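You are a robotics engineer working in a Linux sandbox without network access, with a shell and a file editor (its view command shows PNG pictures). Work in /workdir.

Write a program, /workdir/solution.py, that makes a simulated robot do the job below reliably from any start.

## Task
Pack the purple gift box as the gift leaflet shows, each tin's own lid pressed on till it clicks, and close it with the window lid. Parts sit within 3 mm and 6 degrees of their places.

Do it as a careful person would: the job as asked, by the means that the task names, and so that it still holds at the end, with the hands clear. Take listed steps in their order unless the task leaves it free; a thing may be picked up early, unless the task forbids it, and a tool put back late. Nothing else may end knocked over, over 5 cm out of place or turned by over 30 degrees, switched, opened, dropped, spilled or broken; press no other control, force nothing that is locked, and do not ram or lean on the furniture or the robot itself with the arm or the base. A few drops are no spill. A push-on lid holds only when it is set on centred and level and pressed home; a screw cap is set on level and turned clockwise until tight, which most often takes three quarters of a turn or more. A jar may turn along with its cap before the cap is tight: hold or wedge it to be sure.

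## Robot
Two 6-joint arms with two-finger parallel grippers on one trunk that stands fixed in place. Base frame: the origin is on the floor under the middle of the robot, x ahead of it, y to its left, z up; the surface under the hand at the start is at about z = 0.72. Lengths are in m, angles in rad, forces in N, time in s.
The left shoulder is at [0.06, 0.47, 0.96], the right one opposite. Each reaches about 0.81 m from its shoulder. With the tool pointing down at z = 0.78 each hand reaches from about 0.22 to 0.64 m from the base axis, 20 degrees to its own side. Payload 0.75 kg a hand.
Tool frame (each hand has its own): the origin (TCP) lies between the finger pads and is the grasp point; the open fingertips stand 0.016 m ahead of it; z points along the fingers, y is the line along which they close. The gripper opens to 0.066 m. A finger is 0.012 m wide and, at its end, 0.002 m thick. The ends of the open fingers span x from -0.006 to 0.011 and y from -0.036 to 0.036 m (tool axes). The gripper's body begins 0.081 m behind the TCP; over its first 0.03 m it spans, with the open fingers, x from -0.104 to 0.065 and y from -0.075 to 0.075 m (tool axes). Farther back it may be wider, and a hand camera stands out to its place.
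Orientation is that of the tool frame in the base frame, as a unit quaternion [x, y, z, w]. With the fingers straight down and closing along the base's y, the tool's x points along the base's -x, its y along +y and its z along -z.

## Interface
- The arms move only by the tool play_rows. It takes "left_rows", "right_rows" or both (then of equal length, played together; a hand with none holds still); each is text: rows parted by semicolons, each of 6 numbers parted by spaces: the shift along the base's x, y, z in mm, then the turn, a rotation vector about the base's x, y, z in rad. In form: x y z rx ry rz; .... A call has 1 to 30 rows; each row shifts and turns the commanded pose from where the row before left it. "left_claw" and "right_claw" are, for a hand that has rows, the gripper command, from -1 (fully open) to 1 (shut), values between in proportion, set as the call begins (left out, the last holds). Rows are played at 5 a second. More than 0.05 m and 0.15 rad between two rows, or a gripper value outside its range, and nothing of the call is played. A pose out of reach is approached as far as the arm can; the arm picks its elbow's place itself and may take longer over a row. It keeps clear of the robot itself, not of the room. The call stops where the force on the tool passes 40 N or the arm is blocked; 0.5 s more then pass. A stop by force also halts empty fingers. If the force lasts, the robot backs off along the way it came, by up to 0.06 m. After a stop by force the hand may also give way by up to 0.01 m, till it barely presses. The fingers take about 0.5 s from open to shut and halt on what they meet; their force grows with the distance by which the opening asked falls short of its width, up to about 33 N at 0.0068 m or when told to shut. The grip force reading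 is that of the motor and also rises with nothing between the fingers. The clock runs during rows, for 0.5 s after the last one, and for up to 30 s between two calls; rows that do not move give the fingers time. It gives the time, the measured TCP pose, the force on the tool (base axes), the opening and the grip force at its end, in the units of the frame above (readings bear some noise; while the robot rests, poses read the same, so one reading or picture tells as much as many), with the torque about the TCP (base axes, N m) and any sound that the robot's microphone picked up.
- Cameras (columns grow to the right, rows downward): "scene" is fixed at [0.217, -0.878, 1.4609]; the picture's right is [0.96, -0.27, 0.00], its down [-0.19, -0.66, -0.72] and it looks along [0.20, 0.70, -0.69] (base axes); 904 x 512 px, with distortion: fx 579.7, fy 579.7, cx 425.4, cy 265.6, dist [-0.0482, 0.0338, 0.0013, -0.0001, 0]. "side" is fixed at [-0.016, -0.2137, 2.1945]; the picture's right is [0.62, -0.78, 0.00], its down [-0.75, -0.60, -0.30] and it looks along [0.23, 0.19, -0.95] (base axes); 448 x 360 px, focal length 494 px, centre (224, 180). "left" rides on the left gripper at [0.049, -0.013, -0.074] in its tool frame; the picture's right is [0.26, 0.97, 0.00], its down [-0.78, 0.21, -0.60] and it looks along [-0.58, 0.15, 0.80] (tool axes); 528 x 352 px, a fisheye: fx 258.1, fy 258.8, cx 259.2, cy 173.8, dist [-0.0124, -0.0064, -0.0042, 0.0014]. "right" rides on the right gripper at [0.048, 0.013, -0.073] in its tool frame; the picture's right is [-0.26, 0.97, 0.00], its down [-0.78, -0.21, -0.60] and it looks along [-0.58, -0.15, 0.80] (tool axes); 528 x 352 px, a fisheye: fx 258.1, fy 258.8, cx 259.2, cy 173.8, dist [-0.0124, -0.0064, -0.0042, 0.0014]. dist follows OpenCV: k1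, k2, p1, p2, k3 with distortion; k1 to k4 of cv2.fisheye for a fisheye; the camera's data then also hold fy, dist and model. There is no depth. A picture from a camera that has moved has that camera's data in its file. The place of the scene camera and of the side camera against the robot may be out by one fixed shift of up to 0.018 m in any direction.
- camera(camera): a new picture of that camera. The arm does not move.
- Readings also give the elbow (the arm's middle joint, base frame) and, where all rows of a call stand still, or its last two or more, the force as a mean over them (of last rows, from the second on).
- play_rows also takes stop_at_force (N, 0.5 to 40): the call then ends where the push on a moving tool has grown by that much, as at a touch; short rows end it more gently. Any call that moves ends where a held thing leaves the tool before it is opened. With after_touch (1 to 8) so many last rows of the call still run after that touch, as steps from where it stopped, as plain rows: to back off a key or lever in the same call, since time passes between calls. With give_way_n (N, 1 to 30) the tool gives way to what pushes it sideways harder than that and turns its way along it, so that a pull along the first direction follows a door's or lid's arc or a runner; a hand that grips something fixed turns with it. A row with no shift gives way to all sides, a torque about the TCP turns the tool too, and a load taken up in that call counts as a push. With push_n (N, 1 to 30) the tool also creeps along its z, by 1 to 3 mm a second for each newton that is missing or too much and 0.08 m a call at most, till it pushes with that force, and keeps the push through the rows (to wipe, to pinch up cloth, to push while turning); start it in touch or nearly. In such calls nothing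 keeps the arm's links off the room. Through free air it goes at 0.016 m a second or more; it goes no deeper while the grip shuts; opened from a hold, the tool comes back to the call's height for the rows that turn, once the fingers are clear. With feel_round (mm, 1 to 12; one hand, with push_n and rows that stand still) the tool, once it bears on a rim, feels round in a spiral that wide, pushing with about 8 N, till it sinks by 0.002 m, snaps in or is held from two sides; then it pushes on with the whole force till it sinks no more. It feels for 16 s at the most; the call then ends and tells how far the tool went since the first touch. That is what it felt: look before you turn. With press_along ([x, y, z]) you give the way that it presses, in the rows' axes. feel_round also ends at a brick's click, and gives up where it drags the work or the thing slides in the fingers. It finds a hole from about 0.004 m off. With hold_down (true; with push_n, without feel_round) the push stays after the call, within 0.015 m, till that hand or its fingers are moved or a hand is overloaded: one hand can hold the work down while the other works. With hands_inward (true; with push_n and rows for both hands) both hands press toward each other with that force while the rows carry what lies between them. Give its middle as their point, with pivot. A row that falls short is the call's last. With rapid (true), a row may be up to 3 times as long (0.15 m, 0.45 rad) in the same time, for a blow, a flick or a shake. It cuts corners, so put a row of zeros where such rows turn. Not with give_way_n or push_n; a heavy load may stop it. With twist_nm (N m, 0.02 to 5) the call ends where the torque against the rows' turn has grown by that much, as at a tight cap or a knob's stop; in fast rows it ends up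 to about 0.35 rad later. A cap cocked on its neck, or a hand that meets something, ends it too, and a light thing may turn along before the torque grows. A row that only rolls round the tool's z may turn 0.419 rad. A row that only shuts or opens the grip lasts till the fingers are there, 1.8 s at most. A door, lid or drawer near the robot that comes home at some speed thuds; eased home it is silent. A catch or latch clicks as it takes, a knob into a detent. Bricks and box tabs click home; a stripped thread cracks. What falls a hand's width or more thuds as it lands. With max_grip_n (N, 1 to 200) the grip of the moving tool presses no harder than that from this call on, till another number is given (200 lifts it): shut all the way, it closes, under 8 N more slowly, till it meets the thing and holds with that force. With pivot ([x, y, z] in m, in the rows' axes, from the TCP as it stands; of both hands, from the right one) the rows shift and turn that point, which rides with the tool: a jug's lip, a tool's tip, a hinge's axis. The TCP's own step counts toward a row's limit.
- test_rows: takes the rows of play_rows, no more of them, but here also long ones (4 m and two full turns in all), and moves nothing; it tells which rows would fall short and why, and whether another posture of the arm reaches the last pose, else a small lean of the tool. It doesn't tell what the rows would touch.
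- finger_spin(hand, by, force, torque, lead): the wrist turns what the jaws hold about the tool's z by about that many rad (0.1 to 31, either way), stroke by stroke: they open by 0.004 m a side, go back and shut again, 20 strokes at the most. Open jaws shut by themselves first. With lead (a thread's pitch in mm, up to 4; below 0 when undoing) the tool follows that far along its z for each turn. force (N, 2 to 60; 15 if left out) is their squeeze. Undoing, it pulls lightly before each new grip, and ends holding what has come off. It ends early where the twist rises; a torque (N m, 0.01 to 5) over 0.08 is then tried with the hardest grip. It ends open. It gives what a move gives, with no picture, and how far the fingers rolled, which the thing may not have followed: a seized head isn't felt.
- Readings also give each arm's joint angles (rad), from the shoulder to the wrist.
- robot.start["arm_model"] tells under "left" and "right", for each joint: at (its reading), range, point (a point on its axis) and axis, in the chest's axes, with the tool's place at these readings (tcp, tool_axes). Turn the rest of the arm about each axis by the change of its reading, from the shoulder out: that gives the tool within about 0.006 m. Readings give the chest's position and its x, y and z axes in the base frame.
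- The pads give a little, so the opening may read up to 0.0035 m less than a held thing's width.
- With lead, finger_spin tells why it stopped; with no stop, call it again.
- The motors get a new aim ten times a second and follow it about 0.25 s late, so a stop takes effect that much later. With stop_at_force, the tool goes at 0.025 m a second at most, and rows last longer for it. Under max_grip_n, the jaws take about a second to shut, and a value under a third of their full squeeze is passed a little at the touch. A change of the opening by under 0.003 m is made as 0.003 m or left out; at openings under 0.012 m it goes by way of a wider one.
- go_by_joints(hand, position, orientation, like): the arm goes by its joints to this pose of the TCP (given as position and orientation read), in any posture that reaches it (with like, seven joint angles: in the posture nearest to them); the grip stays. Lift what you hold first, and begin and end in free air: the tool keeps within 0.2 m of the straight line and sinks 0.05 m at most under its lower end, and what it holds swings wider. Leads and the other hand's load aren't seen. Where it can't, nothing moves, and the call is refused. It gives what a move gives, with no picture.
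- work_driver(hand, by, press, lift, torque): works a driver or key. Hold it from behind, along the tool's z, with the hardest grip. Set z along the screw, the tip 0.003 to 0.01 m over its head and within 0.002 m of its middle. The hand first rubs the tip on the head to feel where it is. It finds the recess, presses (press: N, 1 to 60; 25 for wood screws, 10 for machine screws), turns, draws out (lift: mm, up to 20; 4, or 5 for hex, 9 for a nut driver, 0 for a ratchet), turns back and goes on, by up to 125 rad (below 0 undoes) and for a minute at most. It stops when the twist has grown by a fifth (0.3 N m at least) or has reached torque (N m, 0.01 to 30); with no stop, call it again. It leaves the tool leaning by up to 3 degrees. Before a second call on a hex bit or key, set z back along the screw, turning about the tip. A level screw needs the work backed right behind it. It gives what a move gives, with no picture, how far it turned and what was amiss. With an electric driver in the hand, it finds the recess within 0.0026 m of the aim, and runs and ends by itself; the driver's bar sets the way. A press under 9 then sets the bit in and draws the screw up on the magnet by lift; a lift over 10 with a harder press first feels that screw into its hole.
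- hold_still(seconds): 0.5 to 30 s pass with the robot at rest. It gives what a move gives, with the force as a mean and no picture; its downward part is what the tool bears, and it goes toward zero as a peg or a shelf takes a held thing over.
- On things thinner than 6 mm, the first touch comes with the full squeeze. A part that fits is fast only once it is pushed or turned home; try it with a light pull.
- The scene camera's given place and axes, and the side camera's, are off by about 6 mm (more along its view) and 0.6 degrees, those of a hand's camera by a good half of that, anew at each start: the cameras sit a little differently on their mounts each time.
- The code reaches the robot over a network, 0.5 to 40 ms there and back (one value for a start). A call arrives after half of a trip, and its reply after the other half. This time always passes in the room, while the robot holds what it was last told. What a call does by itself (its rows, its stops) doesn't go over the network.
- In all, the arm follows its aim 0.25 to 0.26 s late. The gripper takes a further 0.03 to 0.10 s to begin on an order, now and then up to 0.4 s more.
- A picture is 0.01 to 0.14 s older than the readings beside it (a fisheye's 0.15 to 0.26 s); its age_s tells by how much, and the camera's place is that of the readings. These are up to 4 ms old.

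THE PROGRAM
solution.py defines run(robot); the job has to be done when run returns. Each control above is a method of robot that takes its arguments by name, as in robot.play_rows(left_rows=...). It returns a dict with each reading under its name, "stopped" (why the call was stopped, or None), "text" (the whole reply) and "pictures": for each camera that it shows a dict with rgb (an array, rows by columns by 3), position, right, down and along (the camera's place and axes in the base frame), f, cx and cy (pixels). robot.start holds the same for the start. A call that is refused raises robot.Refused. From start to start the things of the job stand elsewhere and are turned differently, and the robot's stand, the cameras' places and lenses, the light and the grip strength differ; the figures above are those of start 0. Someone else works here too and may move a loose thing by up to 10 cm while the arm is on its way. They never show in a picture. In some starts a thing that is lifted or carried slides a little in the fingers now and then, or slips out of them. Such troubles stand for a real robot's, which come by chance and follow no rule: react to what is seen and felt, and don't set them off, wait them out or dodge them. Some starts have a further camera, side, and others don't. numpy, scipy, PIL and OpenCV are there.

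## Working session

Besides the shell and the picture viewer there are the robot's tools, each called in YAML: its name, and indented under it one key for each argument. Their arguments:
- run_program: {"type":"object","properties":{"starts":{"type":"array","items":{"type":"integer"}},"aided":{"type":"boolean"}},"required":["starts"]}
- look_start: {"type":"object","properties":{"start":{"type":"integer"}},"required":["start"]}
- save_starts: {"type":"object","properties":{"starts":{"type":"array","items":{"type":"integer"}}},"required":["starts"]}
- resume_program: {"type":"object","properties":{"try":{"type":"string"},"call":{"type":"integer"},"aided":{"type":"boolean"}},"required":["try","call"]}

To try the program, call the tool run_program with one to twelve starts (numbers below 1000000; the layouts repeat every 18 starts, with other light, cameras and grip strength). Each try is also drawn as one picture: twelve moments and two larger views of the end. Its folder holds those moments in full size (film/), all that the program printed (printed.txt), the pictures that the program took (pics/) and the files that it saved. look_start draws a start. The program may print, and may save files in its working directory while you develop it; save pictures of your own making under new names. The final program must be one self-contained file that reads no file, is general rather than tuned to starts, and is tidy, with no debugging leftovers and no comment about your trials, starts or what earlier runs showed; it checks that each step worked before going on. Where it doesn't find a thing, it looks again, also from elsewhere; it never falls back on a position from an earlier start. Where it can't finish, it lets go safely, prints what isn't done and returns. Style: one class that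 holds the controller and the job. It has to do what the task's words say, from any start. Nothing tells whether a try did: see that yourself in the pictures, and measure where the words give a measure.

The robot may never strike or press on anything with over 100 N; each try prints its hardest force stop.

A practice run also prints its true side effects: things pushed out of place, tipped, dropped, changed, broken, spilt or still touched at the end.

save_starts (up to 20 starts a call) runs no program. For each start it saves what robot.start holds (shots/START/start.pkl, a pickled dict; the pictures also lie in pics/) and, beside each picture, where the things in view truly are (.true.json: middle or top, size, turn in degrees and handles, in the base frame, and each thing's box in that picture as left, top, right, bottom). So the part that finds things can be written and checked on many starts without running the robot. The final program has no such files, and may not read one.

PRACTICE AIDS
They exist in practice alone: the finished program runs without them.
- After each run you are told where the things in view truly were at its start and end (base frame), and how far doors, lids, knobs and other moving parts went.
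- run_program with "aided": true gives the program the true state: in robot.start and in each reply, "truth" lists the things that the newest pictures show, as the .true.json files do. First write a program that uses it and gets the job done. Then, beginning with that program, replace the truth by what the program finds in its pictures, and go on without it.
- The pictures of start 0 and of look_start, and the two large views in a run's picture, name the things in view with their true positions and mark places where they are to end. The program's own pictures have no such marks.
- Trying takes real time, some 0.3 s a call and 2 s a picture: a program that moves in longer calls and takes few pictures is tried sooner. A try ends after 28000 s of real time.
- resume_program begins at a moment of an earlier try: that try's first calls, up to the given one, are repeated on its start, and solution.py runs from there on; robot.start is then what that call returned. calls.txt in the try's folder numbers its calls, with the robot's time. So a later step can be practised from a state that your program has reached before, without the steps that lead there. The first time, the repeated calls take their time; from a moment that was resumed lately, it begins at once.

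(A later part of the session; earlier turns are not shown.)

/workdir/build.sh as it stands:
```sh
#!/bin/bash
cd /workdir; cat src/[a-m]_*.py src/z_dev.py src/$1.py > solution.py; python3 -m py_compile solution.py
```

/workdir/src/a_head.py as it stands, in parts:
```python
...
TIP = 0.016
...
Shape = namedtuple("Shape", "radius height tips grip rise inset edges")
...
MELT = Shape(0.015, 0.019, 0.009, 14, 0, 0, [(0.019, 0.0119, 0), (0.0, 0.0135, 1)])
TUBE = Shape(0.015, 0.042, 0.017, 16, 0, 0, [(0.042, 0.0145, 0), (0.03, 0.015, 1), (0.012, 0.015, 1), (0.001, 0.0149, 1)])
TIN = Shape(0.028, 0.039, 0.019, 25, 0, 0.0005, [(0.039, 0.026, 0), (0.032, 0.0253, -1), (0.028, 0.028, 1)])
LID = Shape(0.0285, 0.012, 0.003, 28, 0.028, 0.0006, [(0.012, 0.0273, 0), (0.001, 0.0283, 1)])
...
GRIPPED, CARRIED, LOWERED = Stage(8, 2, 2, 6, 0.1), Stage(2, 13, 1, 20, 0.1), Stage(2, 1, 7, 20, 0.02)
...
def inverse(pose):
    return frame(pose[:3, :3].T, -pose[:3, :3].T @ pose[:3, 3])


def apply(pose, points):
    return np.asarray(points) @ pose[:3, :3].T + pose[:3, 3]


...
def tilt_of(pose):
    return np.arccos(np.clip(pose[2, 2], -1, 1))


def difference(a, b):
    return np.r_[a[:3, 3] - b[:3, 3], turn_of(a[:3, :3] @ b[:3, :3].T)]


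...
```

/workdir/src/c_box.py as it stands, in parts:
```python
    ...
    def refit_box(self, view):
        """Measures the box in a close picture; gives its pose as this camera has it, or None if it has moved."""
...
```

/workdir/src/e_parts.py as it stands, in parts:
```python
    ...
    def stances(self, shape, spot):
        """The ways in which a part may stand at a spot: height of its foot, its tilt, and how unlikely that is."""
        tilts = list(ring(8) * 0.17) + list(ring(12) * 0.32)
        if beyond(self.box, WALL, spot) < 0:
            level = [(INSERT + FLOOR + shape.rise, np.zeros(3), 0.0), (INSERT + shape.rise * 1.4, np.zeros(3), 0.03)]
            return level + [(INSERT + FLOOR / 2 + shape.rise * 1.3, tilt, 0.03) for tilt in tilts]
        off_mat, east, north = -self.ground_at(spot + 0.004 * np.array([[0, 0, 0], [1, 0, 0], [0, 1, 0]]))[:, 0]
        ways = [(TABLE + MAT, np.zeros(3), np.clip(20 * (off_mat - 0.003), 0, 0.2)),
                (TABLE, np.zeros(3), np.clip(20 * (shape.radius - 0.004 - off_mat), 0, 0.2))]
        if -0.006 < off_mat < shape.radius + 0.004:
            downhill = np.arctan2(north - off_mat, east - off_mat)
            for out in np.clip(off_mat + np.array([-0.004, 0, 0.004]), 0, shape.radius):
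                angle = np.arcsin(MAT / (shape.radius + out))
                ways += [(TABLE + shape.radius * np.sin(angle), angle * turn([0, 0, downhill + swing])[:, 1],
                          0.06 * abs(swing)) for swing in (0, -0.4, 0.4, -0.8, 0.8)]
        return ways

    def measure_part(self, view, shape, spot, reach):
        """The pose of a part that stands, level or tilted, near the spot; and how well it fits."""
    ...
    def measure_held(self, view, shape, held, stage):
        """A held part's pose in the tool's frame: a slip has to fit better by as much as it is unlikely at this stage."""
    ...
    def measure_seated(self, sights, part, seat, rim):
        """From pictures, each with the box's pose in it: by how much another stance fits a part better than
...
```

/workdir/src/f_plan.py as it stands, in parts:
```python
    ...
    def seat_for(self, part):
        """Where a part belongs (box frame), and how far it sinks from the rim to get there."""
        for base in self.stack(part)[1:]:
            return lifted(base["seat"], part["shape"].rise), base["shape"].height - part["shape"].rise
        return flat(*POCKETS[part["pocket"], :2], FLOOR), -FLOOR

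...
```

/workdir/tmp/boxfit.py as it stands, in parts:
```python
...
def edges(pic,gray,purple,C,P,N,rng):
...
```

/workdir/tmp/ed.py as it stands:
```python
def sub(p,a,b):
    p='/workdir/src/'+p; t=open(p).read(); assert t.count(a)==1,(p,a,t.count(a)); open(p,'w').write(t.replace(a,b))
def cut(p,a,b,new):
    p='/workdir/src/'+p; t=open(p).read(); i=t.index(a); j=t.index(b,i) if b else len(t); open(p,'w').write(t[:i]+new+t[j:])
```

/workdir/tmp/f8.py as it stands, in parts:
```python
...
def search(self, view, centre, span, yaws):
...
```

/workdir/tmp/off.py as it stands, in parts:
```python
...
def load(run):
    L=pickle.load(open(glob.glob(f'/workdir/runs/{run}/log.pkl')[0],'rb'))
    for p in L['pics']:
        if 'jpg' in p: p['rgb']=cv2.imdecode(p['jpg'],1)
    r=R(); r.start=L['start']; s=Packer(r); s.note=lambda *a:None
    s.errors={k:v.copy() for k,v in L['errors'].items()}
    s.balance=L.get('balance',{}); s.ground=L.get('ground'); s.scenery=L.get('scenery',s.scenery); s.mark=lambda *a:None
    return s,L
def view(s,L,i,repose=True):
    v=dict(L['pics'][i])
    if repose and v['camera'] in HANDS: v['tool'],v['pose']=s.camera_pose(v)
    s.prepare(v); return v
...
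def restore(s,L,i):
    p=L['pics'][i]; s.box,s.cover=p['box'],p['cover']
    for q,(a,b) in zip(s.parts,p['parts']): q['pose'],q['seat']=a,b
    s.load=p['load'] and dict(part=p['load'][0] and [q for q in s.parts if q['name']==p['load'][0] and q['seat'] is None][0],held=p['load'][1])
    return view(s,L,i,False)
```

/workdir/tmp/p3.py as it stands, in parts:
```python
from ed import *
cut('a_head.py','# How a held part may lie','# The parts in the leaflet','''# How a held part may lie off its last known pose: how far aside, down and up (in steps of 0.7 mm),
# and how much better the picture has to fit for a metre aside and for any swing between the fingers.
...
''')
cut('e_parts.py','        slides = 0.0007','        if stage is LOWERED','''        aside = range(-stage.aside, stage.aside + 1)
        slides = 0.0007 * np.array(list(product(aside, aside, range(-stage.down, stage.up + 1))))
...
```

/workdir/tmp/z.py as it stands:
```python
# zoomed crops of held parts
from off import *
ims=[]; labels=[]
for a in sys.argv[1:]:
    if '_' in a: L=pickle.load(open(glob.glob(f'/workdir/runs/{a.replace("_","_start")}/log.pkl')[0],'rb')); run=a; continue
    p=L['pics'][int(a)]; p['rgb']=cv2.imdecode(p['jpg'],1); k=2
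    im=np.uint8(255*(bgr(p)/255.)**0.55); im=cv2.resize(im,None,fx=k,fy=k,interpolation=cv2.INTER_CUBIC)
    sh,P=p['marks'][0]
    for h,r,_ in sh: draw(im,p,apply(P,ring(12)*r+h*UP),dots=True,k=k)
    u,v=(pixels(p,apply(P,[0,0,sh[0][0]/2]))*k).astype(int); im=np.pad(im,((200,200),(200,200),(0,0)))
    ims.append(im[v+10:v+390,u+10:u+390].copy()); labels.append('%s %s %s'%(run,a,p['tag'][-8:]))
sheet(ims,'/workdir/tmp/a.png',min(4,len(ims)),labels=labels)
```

View /workdir/tmp/a.png

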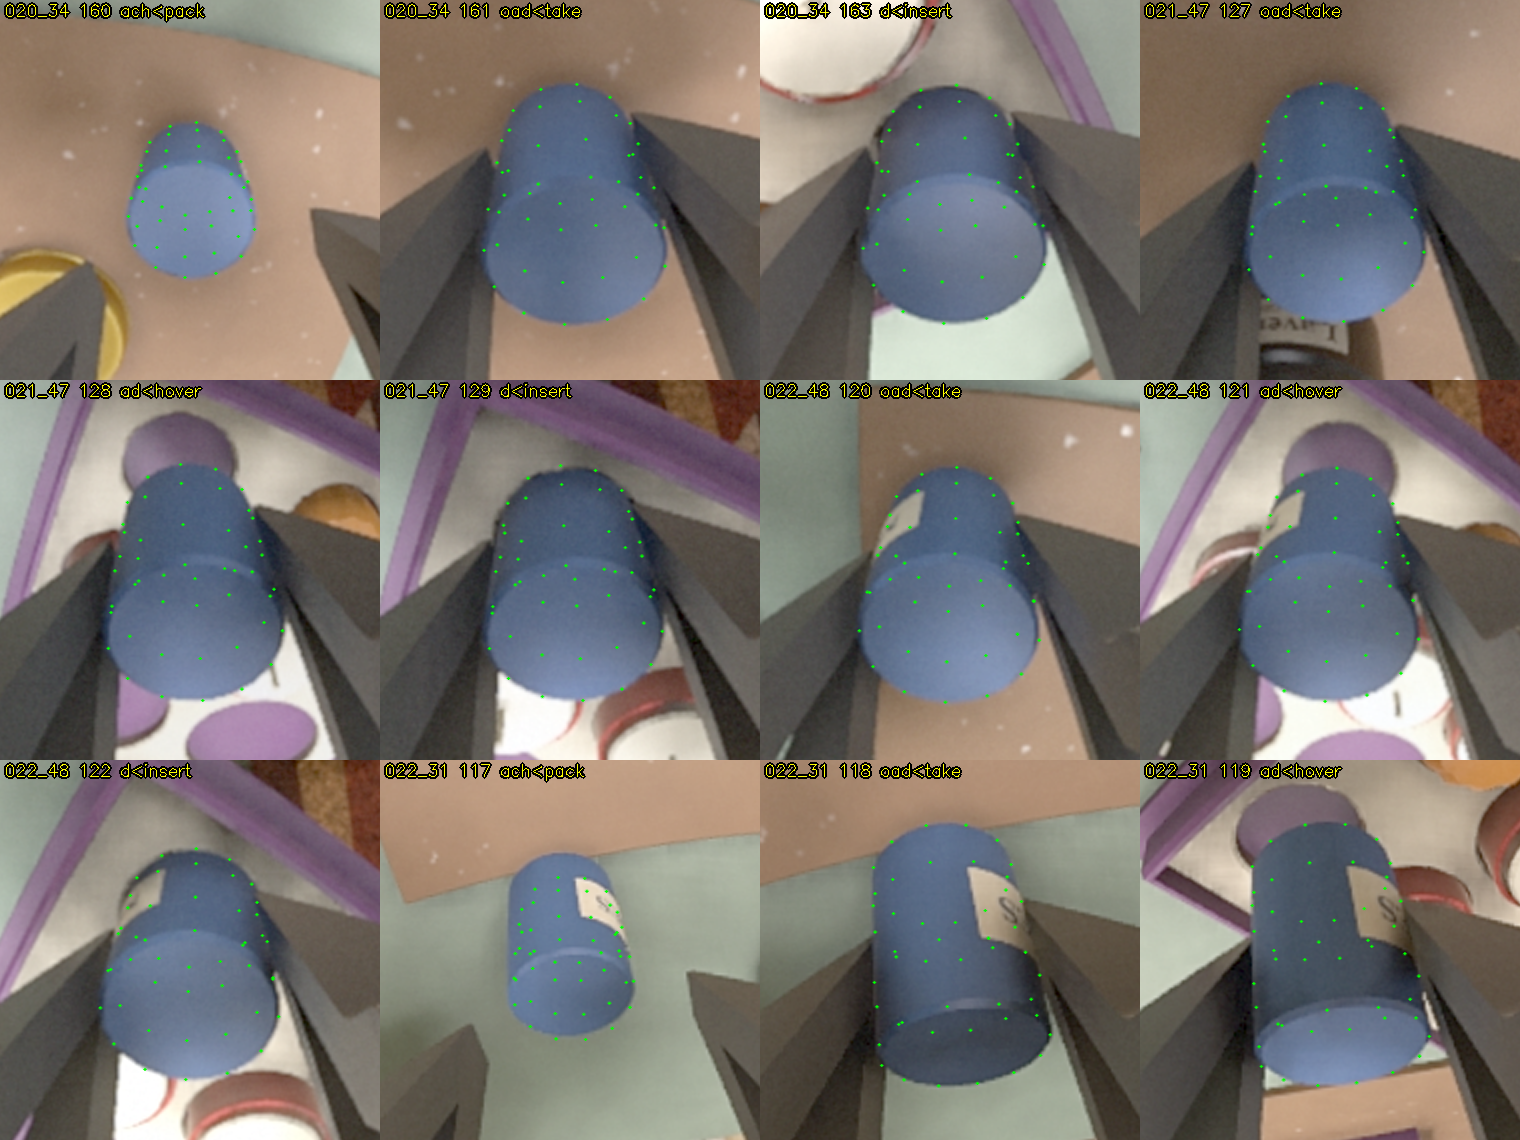

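```bash
cd /workdir/tmp && cat > p4.py <<'E'
from ed import *
sub('e_parts.py','if -0.006 < off_mat < shape.radius + 0.004:','if -0.006 < off_mat < shape.radius + 0.3 * shape.height:')
E
python3 p4.py; cat > m4.py <<'E'
from off import *
import off
A=TUBE; B=TUBE._replace(edges=[TUBE.edges[0],TUBE.edges[3]]); C=TUBE._replace(edges=[(0.0415,0.0149,0),TUBE.edges[3]]); 
pin=np.array([0,0,TIP-.005])
for f in sorted(glob.glob('/workdir/runs/019*/log.pkl')+glob.glob('/workdir/runs/02*/log.pkl')):
    run=f.split('/')[-2]; s,L=load(run); P=L['pics']
    idx=[i for i,p in enumerate(P) if p['tag']=='check_load<take' and p['load'][0]=='blue tube']
    if not idx: continue
    i0=idx[-1]; part=s.parts[11]
    for sh in (A,B,C):
        part['shape']=sh
        v=restore(s,L,i0-1); pose,sc=s.measure_part(v,sh,part['pose'][:3,3],0.02)
        row='%s %.2f t%.2f |'%(run[:3]+run[9:],sc,tilt_of(pose)); held=P[i0]['load'][1]; i=i0
        while P[i]['tag'].startswith('check_load'):
            p=P[i]; v=view(s,L,i,False)
            new,score=s.measure_held(v,sh,held,LOWERED if 'insert' in p['tag'] else GRIPPED if 'take' in p['tag'] else CARRIED)
            mv=(apply(new@inverse(held),pin)-pin)*1000; sw=difference(new,held)[4]; held=new
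            row+=' %s%.2f'%(p['tag'][11],score)+('(%.2f %.1f %.1f)'%(sw,mv[0],mv[2]) if abs(sw)>.04 or abs(mv).max()>1.3 else ''); i+=1
        if P[i]['tag'].startswith('check_seat'):
            S=[]
            for k in (i,i+1):
                v=restore(s,L,k); b=s.refit_box(v); S.append((v,s.box if b is None else b))
            m,_=s.measure_seated(S,part,*s.seat_for(part)); row+=' | %.2f %.2f'%(m,s.detail[0])
        print(row)
E
python3 m4.py
```

```text
01919 0.69 t0.00 | t0.57(-0.00 -1.6 0.4) h0.57 i0.54 | 0.00 0.58
01919 0.71 t0.01 | t0.57 h0.60 i0.61 | 0.00 0.72
01919 0.72 t0.00 | t0.60(-0.00 -1.4 0.2) h0.60 i0.61 | 0.00 0.70
02034 0.54 t0.00 | t0.36 h0.44 i0.45(0.06 2.8 -2.6) | 0.00 0.57
02034 0.66 t0.00 | t0.51 h0.67 i0.74 | 0.00 0.69
02034 0.67 t0.00 | t0.54(-0.00 -1.5 1.0) h0.66 i0.74 | 0.00 0.68
02040 0.53 t0.00 | t0.36 h0.39 i0.31 | 0.00 0.51
02040 0.70 t0.00 | t0.56 h0.60 i0.56 | 0.00 0.69
02040 0.69 t0.00 | t0.61(-0.01 -1.3 0.4) h0.61 i0.55 | 0.00 0.66
02043 0.70 t0.00 | t0.61 h0.60 i0.63 | 0.00 0.67
02043 0.70 t0.00 | t0.58 h0.64 i0.72(-0.08 0.5 -0.8) | 0.00 0.69
02043 0.70 t0.00 | t0.61 h0.65 i0.75 | 0.00 0.66
02127 0.58 t0.00 | t0.43 h0.46 i0.44(-0.07 -0.0 -0.8) | 0.00 0.54
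02127 0.64 t0.00 | t0.55 h0.53 i0.62 | 0.00 0.66
02127 0.66 t0.00 | t0.58 h0.53 i0.62 | 0.00 0.64
02138 0.58 t0.00 | t0.47(-0.00 -1.7 0.8) h0.51 i0.46 | 0.00 0.61
02138 0.65 t0.00 | t0.53 h0.64 i0.57 | 0.00 0.65
02138 0.65 t0.00 | t0.58(-0.00 -1.7 0.7) h0.65 i0.58 | 0.00 0.64
02147 0.55 t0.00 | t0.35 h0.36 i0.30(-0.01 1.7 -2.0) | 0.00 0.57
02147 0.70 t0.00 | t0.52 h0.56 i0.55(-0.01 1.7 -2.0) | 0.00 0.68
02147 0.69 t0.00 | t0.55 h0.55 i0.58 | 0.00 0.65
02161 0.70 t0.00 | t0.61 h0.58 i0.59 | 0.00 0.64
02161 0.71 t0.00 | t0.59 h0.58 i0.63(-0.01 2.1 -2.4) | 0.00 0.67
02161 0.71 t0.00 | t0.59 h0.57 i0.66 | 0.00 0.66
02231 0.53 t0.23 | t0.21(0.24 4.8 -3.6) h0.44 i0.42 | 0.00 0.57
02231 0.63 t0.22 | t0.34(0.24 4.8 -3.5) h0.59 i0.69 | 0.00 0.71
02231 0.63 t0.25 | t0.30(0.25 4.6 -3.8) h0.59 i0.68 | 0.00 0.68
02233 0.61 t0.00 | t0.55(-0.00 -0.6 1.7) h0.61 i0.55 | 0.00 0.52
02233 0.63 t0.00 | t0.54 h0.62 i0.54(-0.26 -0.3 -3.1) | 0.00 0.65
02233 0.63 t0.00 | t0.57(-0.01 -0.5 1.5) h0.62 i0.54(-0.26 -0.4 -2.4) | 0.00 0.62
02235 0.70 t0.00 | t0.62 h0.65 i0.63 | 0.00 0.65
02235 0.68 t0.00 | t0.52 h0.54 i0.56(0.06 -0.4 0.4) | 0.00 0.67
02235 0.68 t0.00 | t0.58 h0.55(-0.25 -0.3 -1.7) i0.67 | 0.00 0.64
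02241 0.72 t0.00 | t0.60(-0.00 -1.9 1.4) h0.63 i0.62 | 0.00 0.66
02241 0.68 t0.00 | t0.54(-0.02 -1.3 0.6) h0.61 i0.61 | 0.00 0.70
02241 0.68 t0.00 | t0.57(-0.01 -1.7 1.0) h0.61 i0.61 | 0.00 0.67
02242 0.69 t0.00 | t0.64 h0.61(-0.00 -0.3 4.1) i0.67 | 0.00 0.65
02242 0.69 t0.00 | t0.61 h0.60(-0.00 -0.3 4.0) i0.69 | 0.00 0.72
02242 0.69 t0.00 | t0.62(-0.01 -1.9 1.3) h0.61(-0.00 -0.4 4.4) i0.69 | 0.00 0.72
02244 0.50 t0.00 | t0.33 h0.30(-0.01 0.4 2.6) i0.34(0.06 -0.8 0.5) h0.33(-0.02 -0.7 1.3) i0.34(0.09 2.1 -4.4) | 0.00 0.50
02244 0.63 t0.00 | t0.48 h0.47(-0.01 0.1 3.1) i0.70(0.07 -0.3 -0.1) h0.49(-0.02 -1.0 1.7) i0.69(0.01 -1.5 -0.9) | 0.00 0.67
02244 0.62 t0.00 | t0.51(-0.00 -0.1 1.3) h0.48(-0.00 0.1 3.1) i0.68(0.07 -0.1 -0.5) h0.48(-0.02 -1.3 2.0) i0.70(0.01 -1.6 -0.9) | 0.00 0.65
02246 0.60 t0.00 | t0.48 h0.50 i0.42 | 0.00 0.62
02246 0.68 t0.00 | t0.53 h0.56 i0.53 | 0.00 0.63
02246 0.67 t0.00 | t0.61 h0.61 i0.58 | 0.00 0.59
02248 0.62 t0.00 | t0.46 h0.48 i0.47(0.06 2.3 -2.1) | 0.00 0.65
02248 0.73 t0.00 | t0.57 h0.63 i0.67 | 0.00 0.71
02248 0.73 t0.00 | t0.59 h0.64 i0.68 | 0.00 0.68
02279 0.66 t0.00 | t0.60 h0.62 i0.59 | 0.00 0.67
02279 0.68 t0.00 | t0.56 h0.62 i0.59(-0.07 -0.4 -0.0) | 0.00 0.67
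02279 0.68 t0.00 | t0.57 h0.61 i0.62 | 0.00 0.65
```

```bash
cd /workdir/tmp && sed -i 's/^A=TUBE;.*/D=TUBE._replace(edges=[(0.0415,0.0149,0),TUBE.edges[1],TUBE.edges[3]])/; s/for sh in (A,B,C):/for sh in (D,):/' m4.py && python3 m4.py
```

```text
01919 0.71 t0.00 | t0.61(-0.00 -1.4 0.2) h0.61 i0.60 | 0.00 0.62
02034 0.58 t0.00 | t0.43(-0.00 -1.5 1.0) h0.50 i0.51 | 0.00 0.60
02040 0.57 t0.00 | t0.47(-0.01 -1.3 0.4) h0.46 i0.35 | 0.00 0.51
02043 0.69 t0.00 | t0.62 h0.65 i0.70 | 0.00 0.66
02127 0.61 t0.00 | t0.51 h0.46 i0.50 | 0.00 0.53
02138 0.60 t0.00 | t0.53(-0.00 -1.7 0.7) h0.58 i0.51 | 0.00 0.62
02147 0.58 t0.00 | t0.43 h0.42 i0.38 | 0.00 0.54
02161 0.69 t0.00 | t0.60 h0.58 i0.64 | 0.00 0.65
02231 0.57 t0.25 | t0.24(0.25 4.6 -3.8) h0.52 i0.52 | 0.00 0.59
02233 0.62 t0.00 | t0.58(-0.00 -0.5 1.6) h0.62 i0.54 | 0.00 0.56
02235 0.70 t0.00 | t0.63 h0.59 i0.58 | 0.00 0.65
02241 0.70 t0.00 | t0.62(-0.00 -1.8 1.3) h0.66 i0.67 | 0.00 0.68
02242 0.69 t0.00 | t0.62(-0.01 -1.9 1.3) h0.61(-0.00 -0.4 4.4) i0.69 | 0.00 0.65
02244 0.53 t0.00 | t0.39(-0.00 -0.1 1.3) h0.36(-0.00 0.3 2.8) i0.45(0.07 -0.4 -0.1) h0.37(-0.02 -1.1 1.9) i0.46(0.01 -1.6 -0.9) | 0.00 0.55
02246 0.63 t0.00 | t0.56 h0.54 i0.51 | 0.00 0.59
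02248 0.65 t0.00 | t0.51 h0.55 i0.53 | 0.00 0.66
02279 0.67 t0.00 | t0.58 h0.62 i0.62 | 0.00 0.66
```

```bash
cd /workdir/tmp && cat > p5.py <<'E'
from ed import *
cut('a_head.py','TUBE = Shape','TIN = Shape','TUBE = Shape(0.015, 0.042, 0.017, 16, 0, 0, [(0.0415, 0.0149, 0), (0.03, 0.015, 1), (0.001, 0.0149, 1)])\n')
E
python3 p5.py; cd ..; for r in 36 39 50; do ls runs/022_start$r; tail -n2 runs/022_start$r/calls.txt 2>/dev/null | cut -c1-150; done; df -h /workdir | tail -1; du -sh runs; for f in runs/022*/log.txt; do tail -n1 $f; done
```

```text
pics
printed.txt
solution.py
pics
printed.txt
solution.py
pics
printed.txt
solution.py
/dev/vda        252G  6.9G   75G   9% /
3.5G	runs
[1113] real 2002
[1080] real 1976
[1134] real 2058
[1112] real 1999
[1334] real 2209
[1132] real 2031
[1124] real 2019
[1125] real 1982
[1689] real 2650
```

```bash
cd /workdir && ./build.sh xx && cp -r src bak/src_023 && echo built
```

```text
built
```

run_program:
  starts: [108,111,122,109,110,112,113,114]
  aided: true

```text
start 108: the program ran to its end; ended at 942 s after 656 calls; force stops 0; side effects: none; picture: runs/023_start108/film.png
truly, at the start (base frame, m): purple gift box middle [0.42, -0.05, 0.73], turned -90.0 degrees; gold gift candle middle [0.443, -0.395, 0.745], turned -90.0 degrees; black gift candle middle [0.319, -0.49, 0.739], turned -24.0 degrees; silver gift candle middle [0.548, -0.405, 0.745], turned 174.0 degrees; red tea light cup middle [0.244, 0.38, 0.734], turned 129.0 degrees; tea light refill middle [0.386, 0.367, 0.74], turned -26.0 degrees; red tea light cup middle [0.272, 0.281, 0.734], turned 0.0 degrees; tea light refill middle [0.359, 0.261, 0.74], turned 125.0 degrees; red tea light cup middle [0.316, 0.335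, 0.734], turned -179.0 degrees; tea light refill middle [0.369, 0.161, 0.74], turned 92.0 degrees; red tea light cup middle [0.283, 0.139, 0.734], turned -111.0 degrees; tea light refill middle [0.369, 0.098, 0.737], turned 106.0 degrees; pink wax melt middle [0.441, -0.225, 0.735], turned 0.0 degrees; green wax melt middle [0.35, -0.199, 0.735], turned -180.0 degrees; orange wax melt middle [0.611, -0.232, 0.73], turned 97.0 degrees; blue match tube middle [0.271, -0.274, 0.747], turned -26.0 degrees
truly, at the end (base frame, m): purple gift box middle [0.331, -0.036, 0.73], turned -105.0 degrees; gold gift candle middle [0.391, 0.019, 0.744], turned -82.0 degrees; black gift candle middle [0.374, -0.047, 0.744], turned 19.0 degrees; silver gift candle middle [0.356, -0.114, 0.744], turned -150.0 degrees; red tea light cup middle [0.299, -0.107, 0.733], turned -136.0 degrees; tea light refill middle [0.299, -0.106, 0.742], turned -132.0 degrees; red tea light cup middle [0.325, -0.008, 0.733], turned -58.0 degrees; tea light refill middle [0.312, -0.058, 0.742], turned 95.0 degrees; red tea light cup middle [0.312, -0.057, 0.733], turned -146.0 degrees; tea light refill middle [0.326, -0.008, 0.742], turned 73.0 degrees; red tea light cup middle [0.338, 0.041, 0.733], turned -106.0 degrees; tea light refill middle [0.338, 0.04, 0.742], turned 177.0 degrees; pink wax melt middle [0.296, 0.052, 0.734], turned -11.0 degrees; green wax melt middle [0.283, 0.002, 0.734], turned 151.0 degrees; orange wax melt middle [0.27, -0.047, 0.734], turned -63.0 degrees; blue match tube middle [0.257, -0.096, 0.746], turned -25.0 degrees
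The box is packed and closed.

start 111: the program ran to its end; ended at 979 s after 679 calls; force stops 0; side effects: none; picture: runs/023_start111/film.png
truly, at the start (base frame, m): purple gift box middle [0.47, -0.1, 0.73], turned -90.0 degrees; gold gift candle middle [0.484, -0.539, 0.739], turned 47.0 degrees; black gift candle middle [0.394, -0.492, 0.744], turned -107.0 degrees; silver gift candle middle [0.597, -0.503, 0.743], turned 166.0 degrees; red tea light cup middle [0.291, 0.31, 0.733], turned -157.0 degrees; tea light refill middle [0.391, 0.302, 0.74], turned 0.0 degrees; red tea light cup middle [0.322, 0.231, 0.734], turned 0.0 degrees; tea light refill middle [0.391, 0.231, 0.74], turned 0.0 degrees; red tea light cup middle [0.322, 0.16, 0.734], turned 0.0 degrees; tea light refill middle [0.402, 0.142, 0.74], turned -171.0 degrees; red tea light cup middle [0.308, 0.052, 0.733], turned -121.0 degrees; tea light refill middle [0.428, 0.055, 0.739], turned -43.0 degrees; pink wax melt middle [0.497, -0.266, 0.735], turned 134.0 degrees; green wax melt middle [0.436, -0.249, 0.735], turned -11.0 degrees; orange wax melt middle [0.601, -0.256, 0.735], turned 103.0 degrees; blue match tube middle [0.344, -0.406, 0.747], turned 89.0 degrees
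truly, at the end (base frame, m): purple gift box middle [0.333, -0.078, 0.73], turned -82.0 degrees; gold gift candle middle [0.367, -0.003, 0.744], turned 109.0 degrees; black gift candle middle [0.376, -0.071, 0.744], turned -59.0 degrees; silver gift candle middle [0.385, -0.14, 0.744], turned -164.0 degrees; red tea light cup middle [0.332, -0.155, 0.733], turned -84.0 degrees; tea light refill middle [0.332, -0.155, 0.742], turned -14.0 degrees; red tea light cup middle [0.324, -0.105, 0.733], turned 43.0 degrees; tea light refill middle [0.324, -0.105, 0.742], turned 15.0 degrees; red tea light cup middle [0.317, -0.055, 0.733], turned -13.0 degrees; tea light refill middle [0.317, -0.055, 0.742], turned 174.0 degrees; red tea light cup middle [0.31, -0.004, 0.733], turned -135.0 degrees; tea light refill middle [0.311, -0.005, 0.742], turned -107.0 degrees; pink wax melt middle [0.267, -0.01, 0.734], turned 112.0 degrees; green wax melt middle [0.274, -0.061, 0.734], turned -33.0 degrees; orange wax melt middle [0.28, -0.111, 0.734], turned 103.0 degrees; blue match tube middle [0.288, -0.162, 0.746], turned 98.0 degrees
The box is packed and closed.

start 122: the program ran to its end; ended at 971 s after 680 calls; force stops 0; side effects: none; picture: runs/023_start122/film.png
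truly, at the start (base frame, m): purple gift box middle [0.497, -0.039, 0.73], turned -178.0 degrees; gold gift candle middle [0.51, -0.447, 0.744], turned -138.0 degrees; black gift candle middle [0.426, -0.469, 0.739], turned -179.0 degrees; silver gift candle middle [0.63, -0.395, 0.745], turned -90.0 degrees; red tea light cup middle [0.37, 0.373, 0.734], turned 32.0 degrees; tea light refill middle [0.429, 0.343, 0.74], turned 3.0 degrees; red tea light cup middle [0.364, 0.269, 0.734], turned 3.0 degrees; tea light refill middle [0.433, 0.272, 0.74], turned 3.0 degrees; red tea light cup middle [0.368, 0.198, 0.734], turned 3.0 degrees; tea light refill middle [0.437, 0.201, 0.74], turned 3.0 degrees; red tea light cup middle [0.35, 0.134, 0.734], turned -78.0 degrees; tea light refill middle [0.449, 0.097, 0.739], turned 104.0 degrees; pink wax melt middle [0.541, -0.225, 0.735], turned 0.0 degrees; green wax melt middle [0.44, -0.212, 0.735], turned -171.0 degrees; orange wax melt middle [0.666, -0.17, 0.73], turned 160.0 degrees; blue match tube middle [0.378, -0.395, 0.747], turned -90.0 degrees
truly, at the end (base frame, m): purple gift box middle [0.401, -0.017, 0.73], turned 175.0 degrees; gold gift candle middle [0.466, -0.067, 0.744], turned -111.0 degrees; black gift candle middle [0.397, -0.061, 0.744], turned -142.0 degrees; silver gift candle middle [0.328, -0.054, 0.744], turned -73.0 degrees; red tea light cup middle [0.326, 0.001, 0.733], turned 3.0 degrees; tea light refill middle [0.326, 0.001, 0.742], turned -39.0 degrees; red tea light cup middle [0.376, -0.002, 0.733], turned -11.0 degrees; tea light refill middle [0.376, -0.001, 0.742], turned -30.0 degrees; red tea light cup middle [0.427, -0.008, 0.733], turned -8.0 degrees; tea light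 refill middle [0.427, -0.007, 0.742], turned -11.0 degrees; red tea light cup middle [0.478, -0.012, 0.733], turned -46.0 degrees; tea light refill middle [0.479, -0.012, 0.742], turned 104.0 degrees; pink wax melt middle [0.481, 0.032, 0.734], turned 37.0 degrees; green wax melt middle [0.431, 0.037, 0.734], turned -117.0 degrees; orange wax melt middle [0.38, 0.041, 0.734], turned -169.0 degrees; blue match tube middle [0.329, 0.045, 0.746], turned -43.0 degrees
The box is packed and closed.

start 109: the program ran to its end; ended at 992 s after 684 calls; force stops 0; side effects: none; picture: runs/023_start109/film.png
truly, at the start (base frame, m): purple gift box middle [0.425, 0.008, 0.73], turned -96.0 degrees; gold gift candle middle [0.403, -0.433, 0.739], turned -25.0 degrees; black gift candle middle [0.317, -0.439, 0.739], turned 170.0 degrees; silver gift candle middle [0.53, -0.345, 0.745], turned -90.0 degrees; red tea light cup middle [0.28, 0.436, 0.733], turned 21.0 degrees; tea light refill middle [0.341, 0.402, 0.74], turned 0.0 degrees; red tea light cup middle [0.235, 0.329, 0.732], turned -104.0 degrees; tea light refill middle [0.341, 0.331, 0.74], turned 0.0 degrees; red tea light cup middle [0.272, 0.26, 0.734], turned 0.0 degrees; tea light refill middle [0.348, 0.253, 0.74], turned -80.0 degrees; red tea light cup middle [0.253, 0.165, 0.734], turned 129.0 degrees; tea light refill middle [0.423, 0.171, 0.74], turned -8.0 degrees; pink wax melt middle [0.411, -0.169, 0.735], turned 60.0 degrees; green wax melt middle [0.329, -0.19, 0.735], turned -176.0 degrees; orange wax melt middle [0.581, -0.182, 0.733], turned 53.0 degrees; blue match tube middle [0.287, -0.283, 0.747], turned -148.0 degrees
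truly, at the end (base frame, m): purple gift box middle [0.341, 0.005, 0.73], turned -94.0 degrees; gold gift candle middle [0.39, 0.07, 0.744], turned 85.0 degrees; black gift candle middle [0.385, 0.002, 0.744], turned 119.0 degrees; silver gift candle middle [0.381, -0.067, 0.744], turned -19.0 degrees; red tea light cup middle [0.324, -0.071, 0.733], turned 116.0 degrees; tea light refill middle [0.325, -0.072, 0.742], turned -131.0 degrees; red tea light cup middle [0.328, -0.02, 0.733], turned 117.0 degrees; tea light refill middle [0.329, -0.021, 0.742], turned -33.0 degrees; red tea light cup middle [0.331, 0.03, 0.733], turned -56.0 degrees; tea light refill middle [0.33, 0.03, 0.742], turned -99.0 degrees; red tea light cup middle [0.334, 0.081, 0.733], turned 70.0 degrees; tea light refill middle [0.334, 0.08, 0.742], turned -22.0 degrees; pink wax melt middle [0.291, 0.085, 0.734], turned 33.0 degrees; green wax melt middle [0.287, 0.033, 0.734], turned 151.0 degrees; orange wax melt middle [0.284, -0.018, 0.734], turned 169.0 degrees; blue match tube middle [0.28, -0.069, 0.746], turned -161.0 degrees
Mishap: the right arm stopped: stopped in row 7 (right hand): the held thing left the tool; the commanded pose is now the measured one
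The box is packed and closed.

start 110: the program ran to its end; ended at 1042 s after 704 calls; force stops 0; side effects: none; picture: runs/023_start110/film.png
truly, at the start (base frame, m): purple gift box middle [0.428, -0.005, 0.73], turned 170.0 degrees; gold gift candle middle [0.36, -0.364, 0.745], turned 177.0 degrees; black gift candle middle [0.476, -0.444, 0.739], turned -65.0 degrees; silver gift candle middle [0.611, -0.395, 0.744], turned -34.0 degrees; red tea light cup middle [0.322, 0.402, 0.734], turned 0.0 degrees; tea light refill middle [0.391, 0.401, 0.74], turned 0.0 degrees; red tea light cup middle [0.322, 0.331, 0.734], turned 0.0 degrees; tea light refill middle [0.391, 0.33, 0.74], turned 0.0 degrees; red tea light cup middle [0.322, 0.26, 0.734], turned 0.0 degrees; tea light refill middle [0.391, 0.259, 0.74], turned 0.0 degrees; red tea light cup middle [0.309, 0.175, 0.734], turned 40.0 degrees; tea light refill middle [0.411, 0.187, 0.74], turned -121.0 degrees; pink wax melt middle [0.514, -0.334, 0.735], turned -35.0 degrees; green wax melt middle [0.389, -0.152, 0.735], turned -54.0 degrees; orange wax melt middle [0.541, -0.169, 0.735], turned -126.0 degrees; blue match tube middle [0.325, -0.3, 0.747], turned 24.0 degrees
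truly, at the end (base frame, m): purple gift box middle [0.359, 0.004, 0.73], turned 177.0 degrees; gold gift candle middle [0.426, -0.043, 0.744], turned -138.0 degrees; black gift candle middle [0.358, -0.039, 0.744], turned -28.0 degrees; silver gift candle middle [0.289, -0.037, 0.744], turned -14.0 degrees; red tea light cup middle [0.283, 0.02, 0.733], turned 5.0 degrees; tea light refill middle [0.283, 0.02, 0.742], turned -11.0 degrees; red tea light cup middle [0.334, 0.017, 0.733], turned -24.0 degrees; tea light refill middle [0.334, 0.017, 0.742], turned -31.0 degrees; red tea light cup middle [0.385, 0.015, 0.733], turned -18.0 degrees; tea light refill middle [0.385, 0.015, 0.742], turned -22.0 degrees; red tea light cup middle [0.436, 0.012, 0.733], turned 39.0 degrees; tea light refill middle [0.436, 0.012, 0.742], turned -131.0 degrees; pink wax melt middle [0.438, 0.056, 0.734], turned -33.0 degrees; green wax melt middle [0.387, 0.059, 0.734], turned -13.0 degrees; orange wax melt middle [0.336, 0.061, 0.734], turned -93.0 degrees; blue match tube middle [0.286, 0.063, 0.746], turned 64.0 degrees
Mishap: the refill isn't where it was
Mishap: the right arm stopped: stopped in row 5 (right hand): the held thing left the tool; the commanded pose is now the measured one
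The box is packed and closed.

start 112: the program ran to its end; ended at 1017 s after 686 calls; force stops 0; side effects: none; picture: runs/023_start112/film.png
truly, at the start (base frame, m): purple gift box middle [0.483, -0.048, 0.73], turned -162.0 degrees; gold gift candle middle [0.474, -0.495, 0.739], turned 114.0 degrees; black gift candle middle [0.502, -0.384, 0.745], turned 82.0 degrees; silver gift candle middle [0.625, -0.44, 0.745], turned 13.0 degrees; red tea light cup middle [0.357, 0.384, 0.734], turned 158.0 degrees; tea light refill middle [0.438, 0.358, 0.74], turned 0.0 degrees; red tea light cup middle [0.369, 0.287, 0.734], turned 0.0 degrees; tea light refill middle [0.438, 0.287, 0.74], turned 0.0 degrees; red tea light cup middle [0.369, 0.216, 0.734], turned 0.0 degrees; tea light refill middle [0.438, 0.216, 0.74], turned 0.0 degrees; red tea light cup middle [0.345, 0.109, 0.733], turned 104.0 degrees; tea light refill middle [0.458, 0.13, 0.74], turned 51.0 degrees; pink wax melt middle [0.541, -0.225, 0.735], turned 0.0 degrees; green wax melt middle [0.473, -0.198, 0.735], turned -165.0 degrees; orange wax melt middle [0.709, -0.19, 0.73], turned 29.0 degrees; blue match tube middle [0.378, -0.319, 0.747], turned 88.0 degrees
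truly, at the end (base frame, m): purple gift box middle [0.401, 0.0, 0.73], turned -177.0 degrees; gold gift candle middle [0.473, -0.04, 0.744], turned 148.0 degrees; black gift candle middle [0.404, -0.044, 0.744], turned 115.0 degrees; silver gift candle middle [0.335, -0.047, 0.744], turned 48.0 degrees; red tea light cup middle [0.323, 0.008, 0.733], turned 141.0 degrees; tea light refill middle [0.323, 0.008, 0.742], turned -42.0 degrees; red tea light cup middle [0.375, 0.01, 0.733], turned -26.0 degrees; tea light refill middle [0.375, 0.011, 0.742], turned -27.0 degrees; red tea light cup middle [0.426, 0.013, 0.733], turned -14.0 degrees; tea light refill middle [0.426, 0.014, 0.742], turned -12.0 degrees; red tea light cup middle [0.476, 0.016, 0.733], turned 107.0 degrees; tea light refill middle [0.476, 0.016, 0.742], turned 48.0 degrees; pink wax melt middle [0.475, 0.06, 0.734], turned 3.0 degrees; green wax melt middle [0.423, 0.057, 0.734], turned -137.0 degrees; orange wax melt middle [0.373, 0.054, 0.734], turned 61.0 degrees; blue match tube middle [0.322, 0.051, 0.746], turned 173.0 degrees
The box is packed and closed.

start 113: the program ran to its end; ended at 1129 s after 772 calls; force stops 0; side effects: none; picture: runs/023_start113/film.png
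truly, at the start (base frame, m): purple gift box middle [0.483, 0.055, 0.73], turned -93.0 degrees; gold gift candle middle [0.493, -0.295, 0.745], turned -90.0 degrees; black gift candle middle [0.465, -0.394, 0.739], turned -75.0 degrees; silver gift candle middle [0.61, -0.318, 0.745], turned 67.0 degrees; red tea light cup middle [0.302, 0.45, 0.734], turned 119.0 degrees; tea light refill middle [0.399, 0.489, 0.739], turned 49.0 degrees; red tea light cup middle [0.312, 0.385, 0.734], turned -2.0 degrees; tea light refill middle [0.381, 0.383, 0.74], turned -2.0 degrees; red tea light cup middle [0.31, 0.314, 0.734], turned -2.0 degrees; tea light refill middle [0.379, 0.312, 0.74], turned -2.0 degrees; red tea light cup middle [0.336, 0.237, 0.734], turned 50.0 degrees; tea light refill middle [0.404, 0.217, 0.74], turned -16.0 degrees; pink wax melt middle [0.491, -0.125, 0.735], turned 0.0 degrees; green wax melt middle [0.436, -0.098, 0.735], turned -21.0 degrees; orange wax melt middle [0.692, -0.181, 0.73], turned 30.0 degrees; blue match tube middle [0.344, -0.303, 0.747], turned -41.0 degrees
truly, at the end (base frame, m): purple gift box middle [0.33, 0.045, 0.73], turned -92.0 degrees; gold gift candle middle [0.376, 0.112, 0.744], turned -5.0 degrees; black gift candle middle [0.374, 0.044, 0.744], turned -41.0 degrees; silver gift candle middle [0.372, -0.026, 0.744], turned 89.0 degrees; red tea light cup middle [0.316, -0.031, 0.733], turned 69.0 degrees; tea light refill middle [0.316, -0.031, 0.742], turned -14.0 degrees; red tea light cup middle [0.317, 0.02, 0.733], turned -44.0 degrees; tea light refill middle [0.318, 0.021, 0.742], turned -51.0 degrees; red tea light cup middle [0.318, 0.071, 0.733], turned -29.0 degrees; tea light refill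 middle [0.318, 0.07, 0.742], turned -36.0 degrees; red tea light cup middle [0.32, 0.121, 0.733], turned 29.0 degrees; tea light refill middle [0.32, 0.121, 0.742], turned -59.0 degrees; pink wax melt middle [0.276, 0.123, 0.734], turned 43.0 degrees; green wax melt middle [0.274, 0.072, 0.734], turned -61.0 degrees; orange wax melt middle [0.273, 0.021, 0.734], turned -90.0 degrees; blue match tube middle [0.271, -0.031, 0.746], turned -37.0 degrees
Mishap: the red cup isn't where it was
Mishap: the blue tube has caught on the rim
Mishap: the blue tube has caught on the rim
The box is packed and closed.

start 114: the program ran to its end; ended at 1127 s after 737 calls; force stops 0; side effects: none; picture: runs/023_start114/film.png
truly, at the start (base frame, m): purple gift box middle [0.409, 0.067, 0.73], turned 160.0 degrees; gold gift candle middle [0.425, -0.383, 0.739], turned -72.0 degrees; black gift candle middle [0.356, -0.295, 0.745], turned -90.0 degrees; silver gift candle middle [0.565, -0.342, 0.745], turned 28.0 degrees; red tea light cup middle [0.269, 0.478, 0.734], turned -137.0 degrees; tea light refill middle [0.355, 0.486, 0.739], turned 99.0 degrees; red tea light cup middle [0.258, 0.382, 0.734], turned 140.0 degrees; tea light refill middle [0.341, 0.381, 0.74], turned 0.0 degrees; red tea light cup middle [0.242, 0.307, 0.733], turned 129.0 degrees; tea light refill middle [0.341, 0.31, 0.74], turned 0.0 degrees; red tea light cup middle [0.272, 0.239, 0.734], turned 0.0 degrees; tea light refill middle [0.341, 0.239, 0.74], turned 0.0 degrees; pink wax melt middle [0.428, -0.086, 0.733], turned 56.0 degrees; green wax melt middle [0.344, -0.086, 0.733], turned -153.0 degrees; orange wax melt middle [0.62, -0.211, 0.73], turned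 -29.0 degrees; blue match tube middle [0.271, -0.27, 0.747], turned -169.0 degrees
truly, at the end (base frame, m): purple gift box middle [0.346, 0.043, 0.73], turned 174.0 degrees; gold gift candle middle [0.411, -0.008, 0.744], turned -41.0 degrees; black gift candle middle [0.343, 0.0, 0.744], turned -81.0 degrees; silver gift candle middle [0.274, 0.005, 0.744], turned 18.0 degrees; red tea light cup middle [0.271, 0.063, 0.733], turned -180.0 degrees; tea light refill middle [0.271, 0.063, 0.742], turned 59.0 degrees; red tea light cup middle [0.322, 0.058, 0.733], turned 104.0 degrees; tea light refill middle [0.322, 0.058, 0.742], turned -21.0 degrees; red tea light cup middle [0.374, 0.052, 0.733], turned 50.0 degrees; tea light refill middle [0.374, 0.052, 0.742], turned -6.0 degrees; red tea light cup middle [0.424, 0.048, 0.733], turned -158.0 degrees; tea light refill middle [0.424, 0.049, 0.742], turned 46.0 degrees; pink wax melt middle [0.428, 0.091, 0.734], turned 82.0 degrees; green wax melt middle [0.377, 0.096, 0.734], turned -38.0 degrees; orange wax melt middle [0.327, 0.102, 0.734], turned 10.0 degrees; blue match tube middle [0.276, 0.106, 0.746], turned 80.0 degrees
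Mishap: the fingers missed the green melt
The box is packed and closed.
```

```bash
cd /workdir && cat > tmp/ev.py <<'E'
# only the eventful lines of a run's summary
import subprocess,sys,re
for l in subprocess.run(['python3','/workdir/tmp/sumry.py']+sys.argv[1:],capture_output=True,text=True).stdout.split('\n'):
    if l.startswith('==') or 'MISHAP' in l or 'h(' in l or l.count('|')>1 or re.search(r's0\.[0-3]',l) or re.search(r' 0\.(0[3-9]|[1-9]\d) 0\.\d\d ',l) or re.search(r' 0\.0\d 0\.[0-4]\d ',l) or 'Trace' in l or 'pull' in l: print(l[:190])
    elif l.startswith('inspect'):
        b=[x for x in l.split()[1:] if float(x[:4])>0.05 or float(x[5:])<0.45]
        if b: print('inspect',b)
    elif 'closed?' in l and abs(float(l.split('[')[1].split()[0]))<20 and abs(float(l.split('[')[1].split()[1]))<20: print(re.sub(r'(\.\d\d\d)\d+',r'\1',l))
E
python3 tmp/ev.py 023; for r in 109 110; do grep -B8 -A8 "MISHAP.*left the tool" runs/023_start$r/log.txt | grep "plan\|located\|seen\|width"; done
```

```text
== 023_start108
153 gold lid 0.00 0.78 :: R0.15 s0.60 |1.2 w h(-1.5,-0.1,-176,0.63) d4.9 |0.9 w h(-2.2,-1.6,-188,0.70) d3.1 |2.3 w d9.4 
160 black lid 0.01 0.57 :: R0.00 s0.64 |1.0 w h(0.7,0.7,77,0.62) d7.8 
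179  closed? [ 0.4 -0.8 -1.4] 0.009 -0.007
== 023_start109
141  MISHAP the right arm stopped: stopped in row 7 (right hand): the held thing left the tool; the commanded pose is now the measured one
173 silver lid 0.00 0.62 :: R0.00 s0.76 |1.8 w h(0.3,-0.3,76,0.65) d6.4 
185  closed? [ 0.2  0.3 -1. ] 0.010 0.014
== 023_start110
82 L0.00 s0.08  MISHAP the refill isn't where it was
131  MISHAP the right arm stopped: stopped in row 5 (right hand): the held thing left the tool; the commanded pose is now the measured one
157 silver tin 0.00 0.48 0.725, 0 :: R0.00 s0.48 t0.20 |1.2 w d7.3 
193  closed? [ 1.6  2.8 -1.3] 0.009 -0.010
== 023_start111
78 red cup 0.00 0.74 0.725, 0 :: L-0.15 s0.71 t0.26 R0.30 s0.66 s0.68 h(-3.9,3.7,-2,0.59) |1.2 d7.0 
117 green melt 0.00 0.59 0.725, 0 :: R0.00 s0.49 h(0.5,-0.3,6,0.28) |0.3 d6.0 
150 silver tin 0.00 0.46 0.725, 0 :: R0.00 s0.53 t0.20 |1.1 w d5.8 
163 black lid 0.00 0.56 :: R0.00 s0.52 |1.9 w h(0.5,-0.2,56,0.61) d6.5 
182  closed? [-1.4  0.2 -1.5] 0.008 0.000
== 023_start112
74 red cup 0.00 0.72 0.725, 0 :: L0.00 s0.73 |1.2 h(-1.1,-0.6,-91,0.63) d2.6 
104 pink melt 0.00 0.70 0.725, 0 :: R0.52 s0.56 h(-3.4,-0.2,1,0.51) |1.3 w d6.0 
162 black lid 0.00 0.61 :: R0.68 s0.62 h(-4.2,1.3,1,0.55) R0.00 s0.69 |3.2 w d8.4 
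183  closed? [ 0.3 -0.3 -1.4] 0.011 -0.002
== 023_start113
70 L0.00 s0.70 s0.15  MISHAP the red cup isn't where it was
126 orange melt 0.00 0.67 0.725, 0 :: R0.60 s0.67 R0.00 s0.61 h(0.8,2.6,15,0.53) |1.0 w d5.2 
130 R0.00 s0.71 |1.6 w h(-7.1,-2.8,-272,0.64) d-0.4  MISHAP the blue tube has caught on the rim
137 R0.00 s0.66 s0.72 |1.1 w h(-6.9,-3.2,-269,0.59) d0.1  MISHAP the blue tube has caught on the rim
146 blue tube 0.00 0.64 0.725, 0 :: h(-3.7,-0.2,-80,0.66) R0.00 s0.69 s0.72 |1.2 w d7.0 
inspect ['0.08/0.46']
203  closed? [-0.3  0.7 -1.7] 0.018 -0.002
== 023_start114
56 red cup 0.00 0.73 0.725, 0 :: L-0.15 s0.71 |1.3 h(1.6,0.1,140,0.62) d1.0 |2.3 w d3.9 
79 red cup 0.00 0.70 0.725, 0 :: L-0.15 s0.70 |1.1 w h(1.4,-2.6,-12,0.59) d1.8 |0.7 w d5.0 
114 L0.30 s0.56 t0.22 L0.15 s0.54 t0.31  MISHAP the fingers missed the green melt
195  closed? [-1.5  0.6 -1.6] 0.008 -0.012
== 023_start122
120 orange melt 0.00 0.70 0.725, 0 :: R0.52 s0.62 |3.3 w h(-0.5,-0.2,-95,0.72) d-0.0 |0.7 w w d2.2 |1.4 w w d2.8 
153 gold lid 0.00 0.70 :: R0.00 s0.83 h(-2.7,0.7,4,0.62) |1.5 w d9.4 
170 silver lid 0.00 0.72 :: R0.00 s0.75 |1.6 w w h(-0.6,1.1,-163,0.71) d5.5 
175  cover plan 0.15 0.15 3.141592653589793 3.141592653589793 left
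184  closed? [ 0.6  0.4 -0.8] 0.017 0.005
[683] seen [-1.7 -0.5 -0.5 -0.8  0.  -0. ] foot 5.5 tilt 0.00 score 0.57
[688] width 54.7
[714] located silver tin [ 526.5 -327.5  765. ] 0.78
[714] plan silver tin 0.02 right yaw -0.30 lean 0.00 None [0.02]
[625] seen [-0.2 -0.4  0.4 -0.1  0.7  0. ] foot 6.4 tilt 0.00 score 0.64
[630] width 54.7
[655] located gold tin [ 393.7 -328.3  765. ] 0.72
[655] plan gold tin 0.02 right yaw -0.20 lean 0.00 None [0.02]
```

```bash
cd /workdir/tmp && python3 z.py 023_113 128 129 130 131 136 137 023_108 146 147 148 149 023_114 113 114 2>&1 | tail -1; grep -n "" ../runs/023_start113/log.txt | sed -n '/pic 129 /,/pic 131 /p' | cut -d: -f2- | cut -c1-110;  grep -A8 "pic 113 " ../runs/023_start114/log.txt | cut -c1-130
```

```text
[619] pic 129 right check_load<hover
[619]   held [ 0.3 -0.3  0.3  0.6  1.9 -0. ] 0.59
[619]   box 93 128 [-0.5  0.   0.2  8.1  3.   2.7]
[622]   -1 [ 0.5  1.5  3.9  2.4 -2.1  4.9] [1.6, 2.1, 3.6]
[623]    sink 2.5: 2.6 -0.1 [0.  1.5 4.8]
[624]    sink 5.0: 4.8 1.0 [-0.1  1.   2.6]
[625]    sink 7.5: 4.8 4.2 [0.2 1.5 2.6]
[628]    wriggled
[628]    sink 7.5: 8.8 -0.7 [-3.2 -0.4 -1.4]
[630]    sink 10.0: 9.9 1.6 [-3.2 -0.2 -2.4]
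[630]    sink 12.5: 9.8 5.0 [-2.9  0.1 -2.4]
[630] pic 130 right check_load<insert
[630]   held [  -7.1    1.2   -2.8    1.9 -272.2    0.3] 0.64
[630]   depth -0.4 [-4.2  7.   2.9] 0.27
[630] MISHAP the blue tube has caught on the rim
[633] release 0.00
[636] pic 131 right check_load<set_down
[579] pic 113 left approach<pack
[579] seen [   0.9   -2.7    3.5 -218.7    7.9    0.8] foot 3.5 tilt 0.22 score 0.56
[579] plan green melt 0.17 left yaw -0.10 lean 0.15 None [0.17]
[583] pic 114 left approach<pack
[583] seen [ -0.9  -1.9   0.1 -90.1  27.2   1.3] foot 3.6 tilt 0.31 score 0.54
[586] at grasp [  1.9  -1.3   4.3 -10.6  -2.8   5.1] [-7.8, 14.5, 3.3]
[589] width 21.3
[589] MISHAP the fingers missed the green melt
[597] pic 115 left sight_box<revisit_box
```

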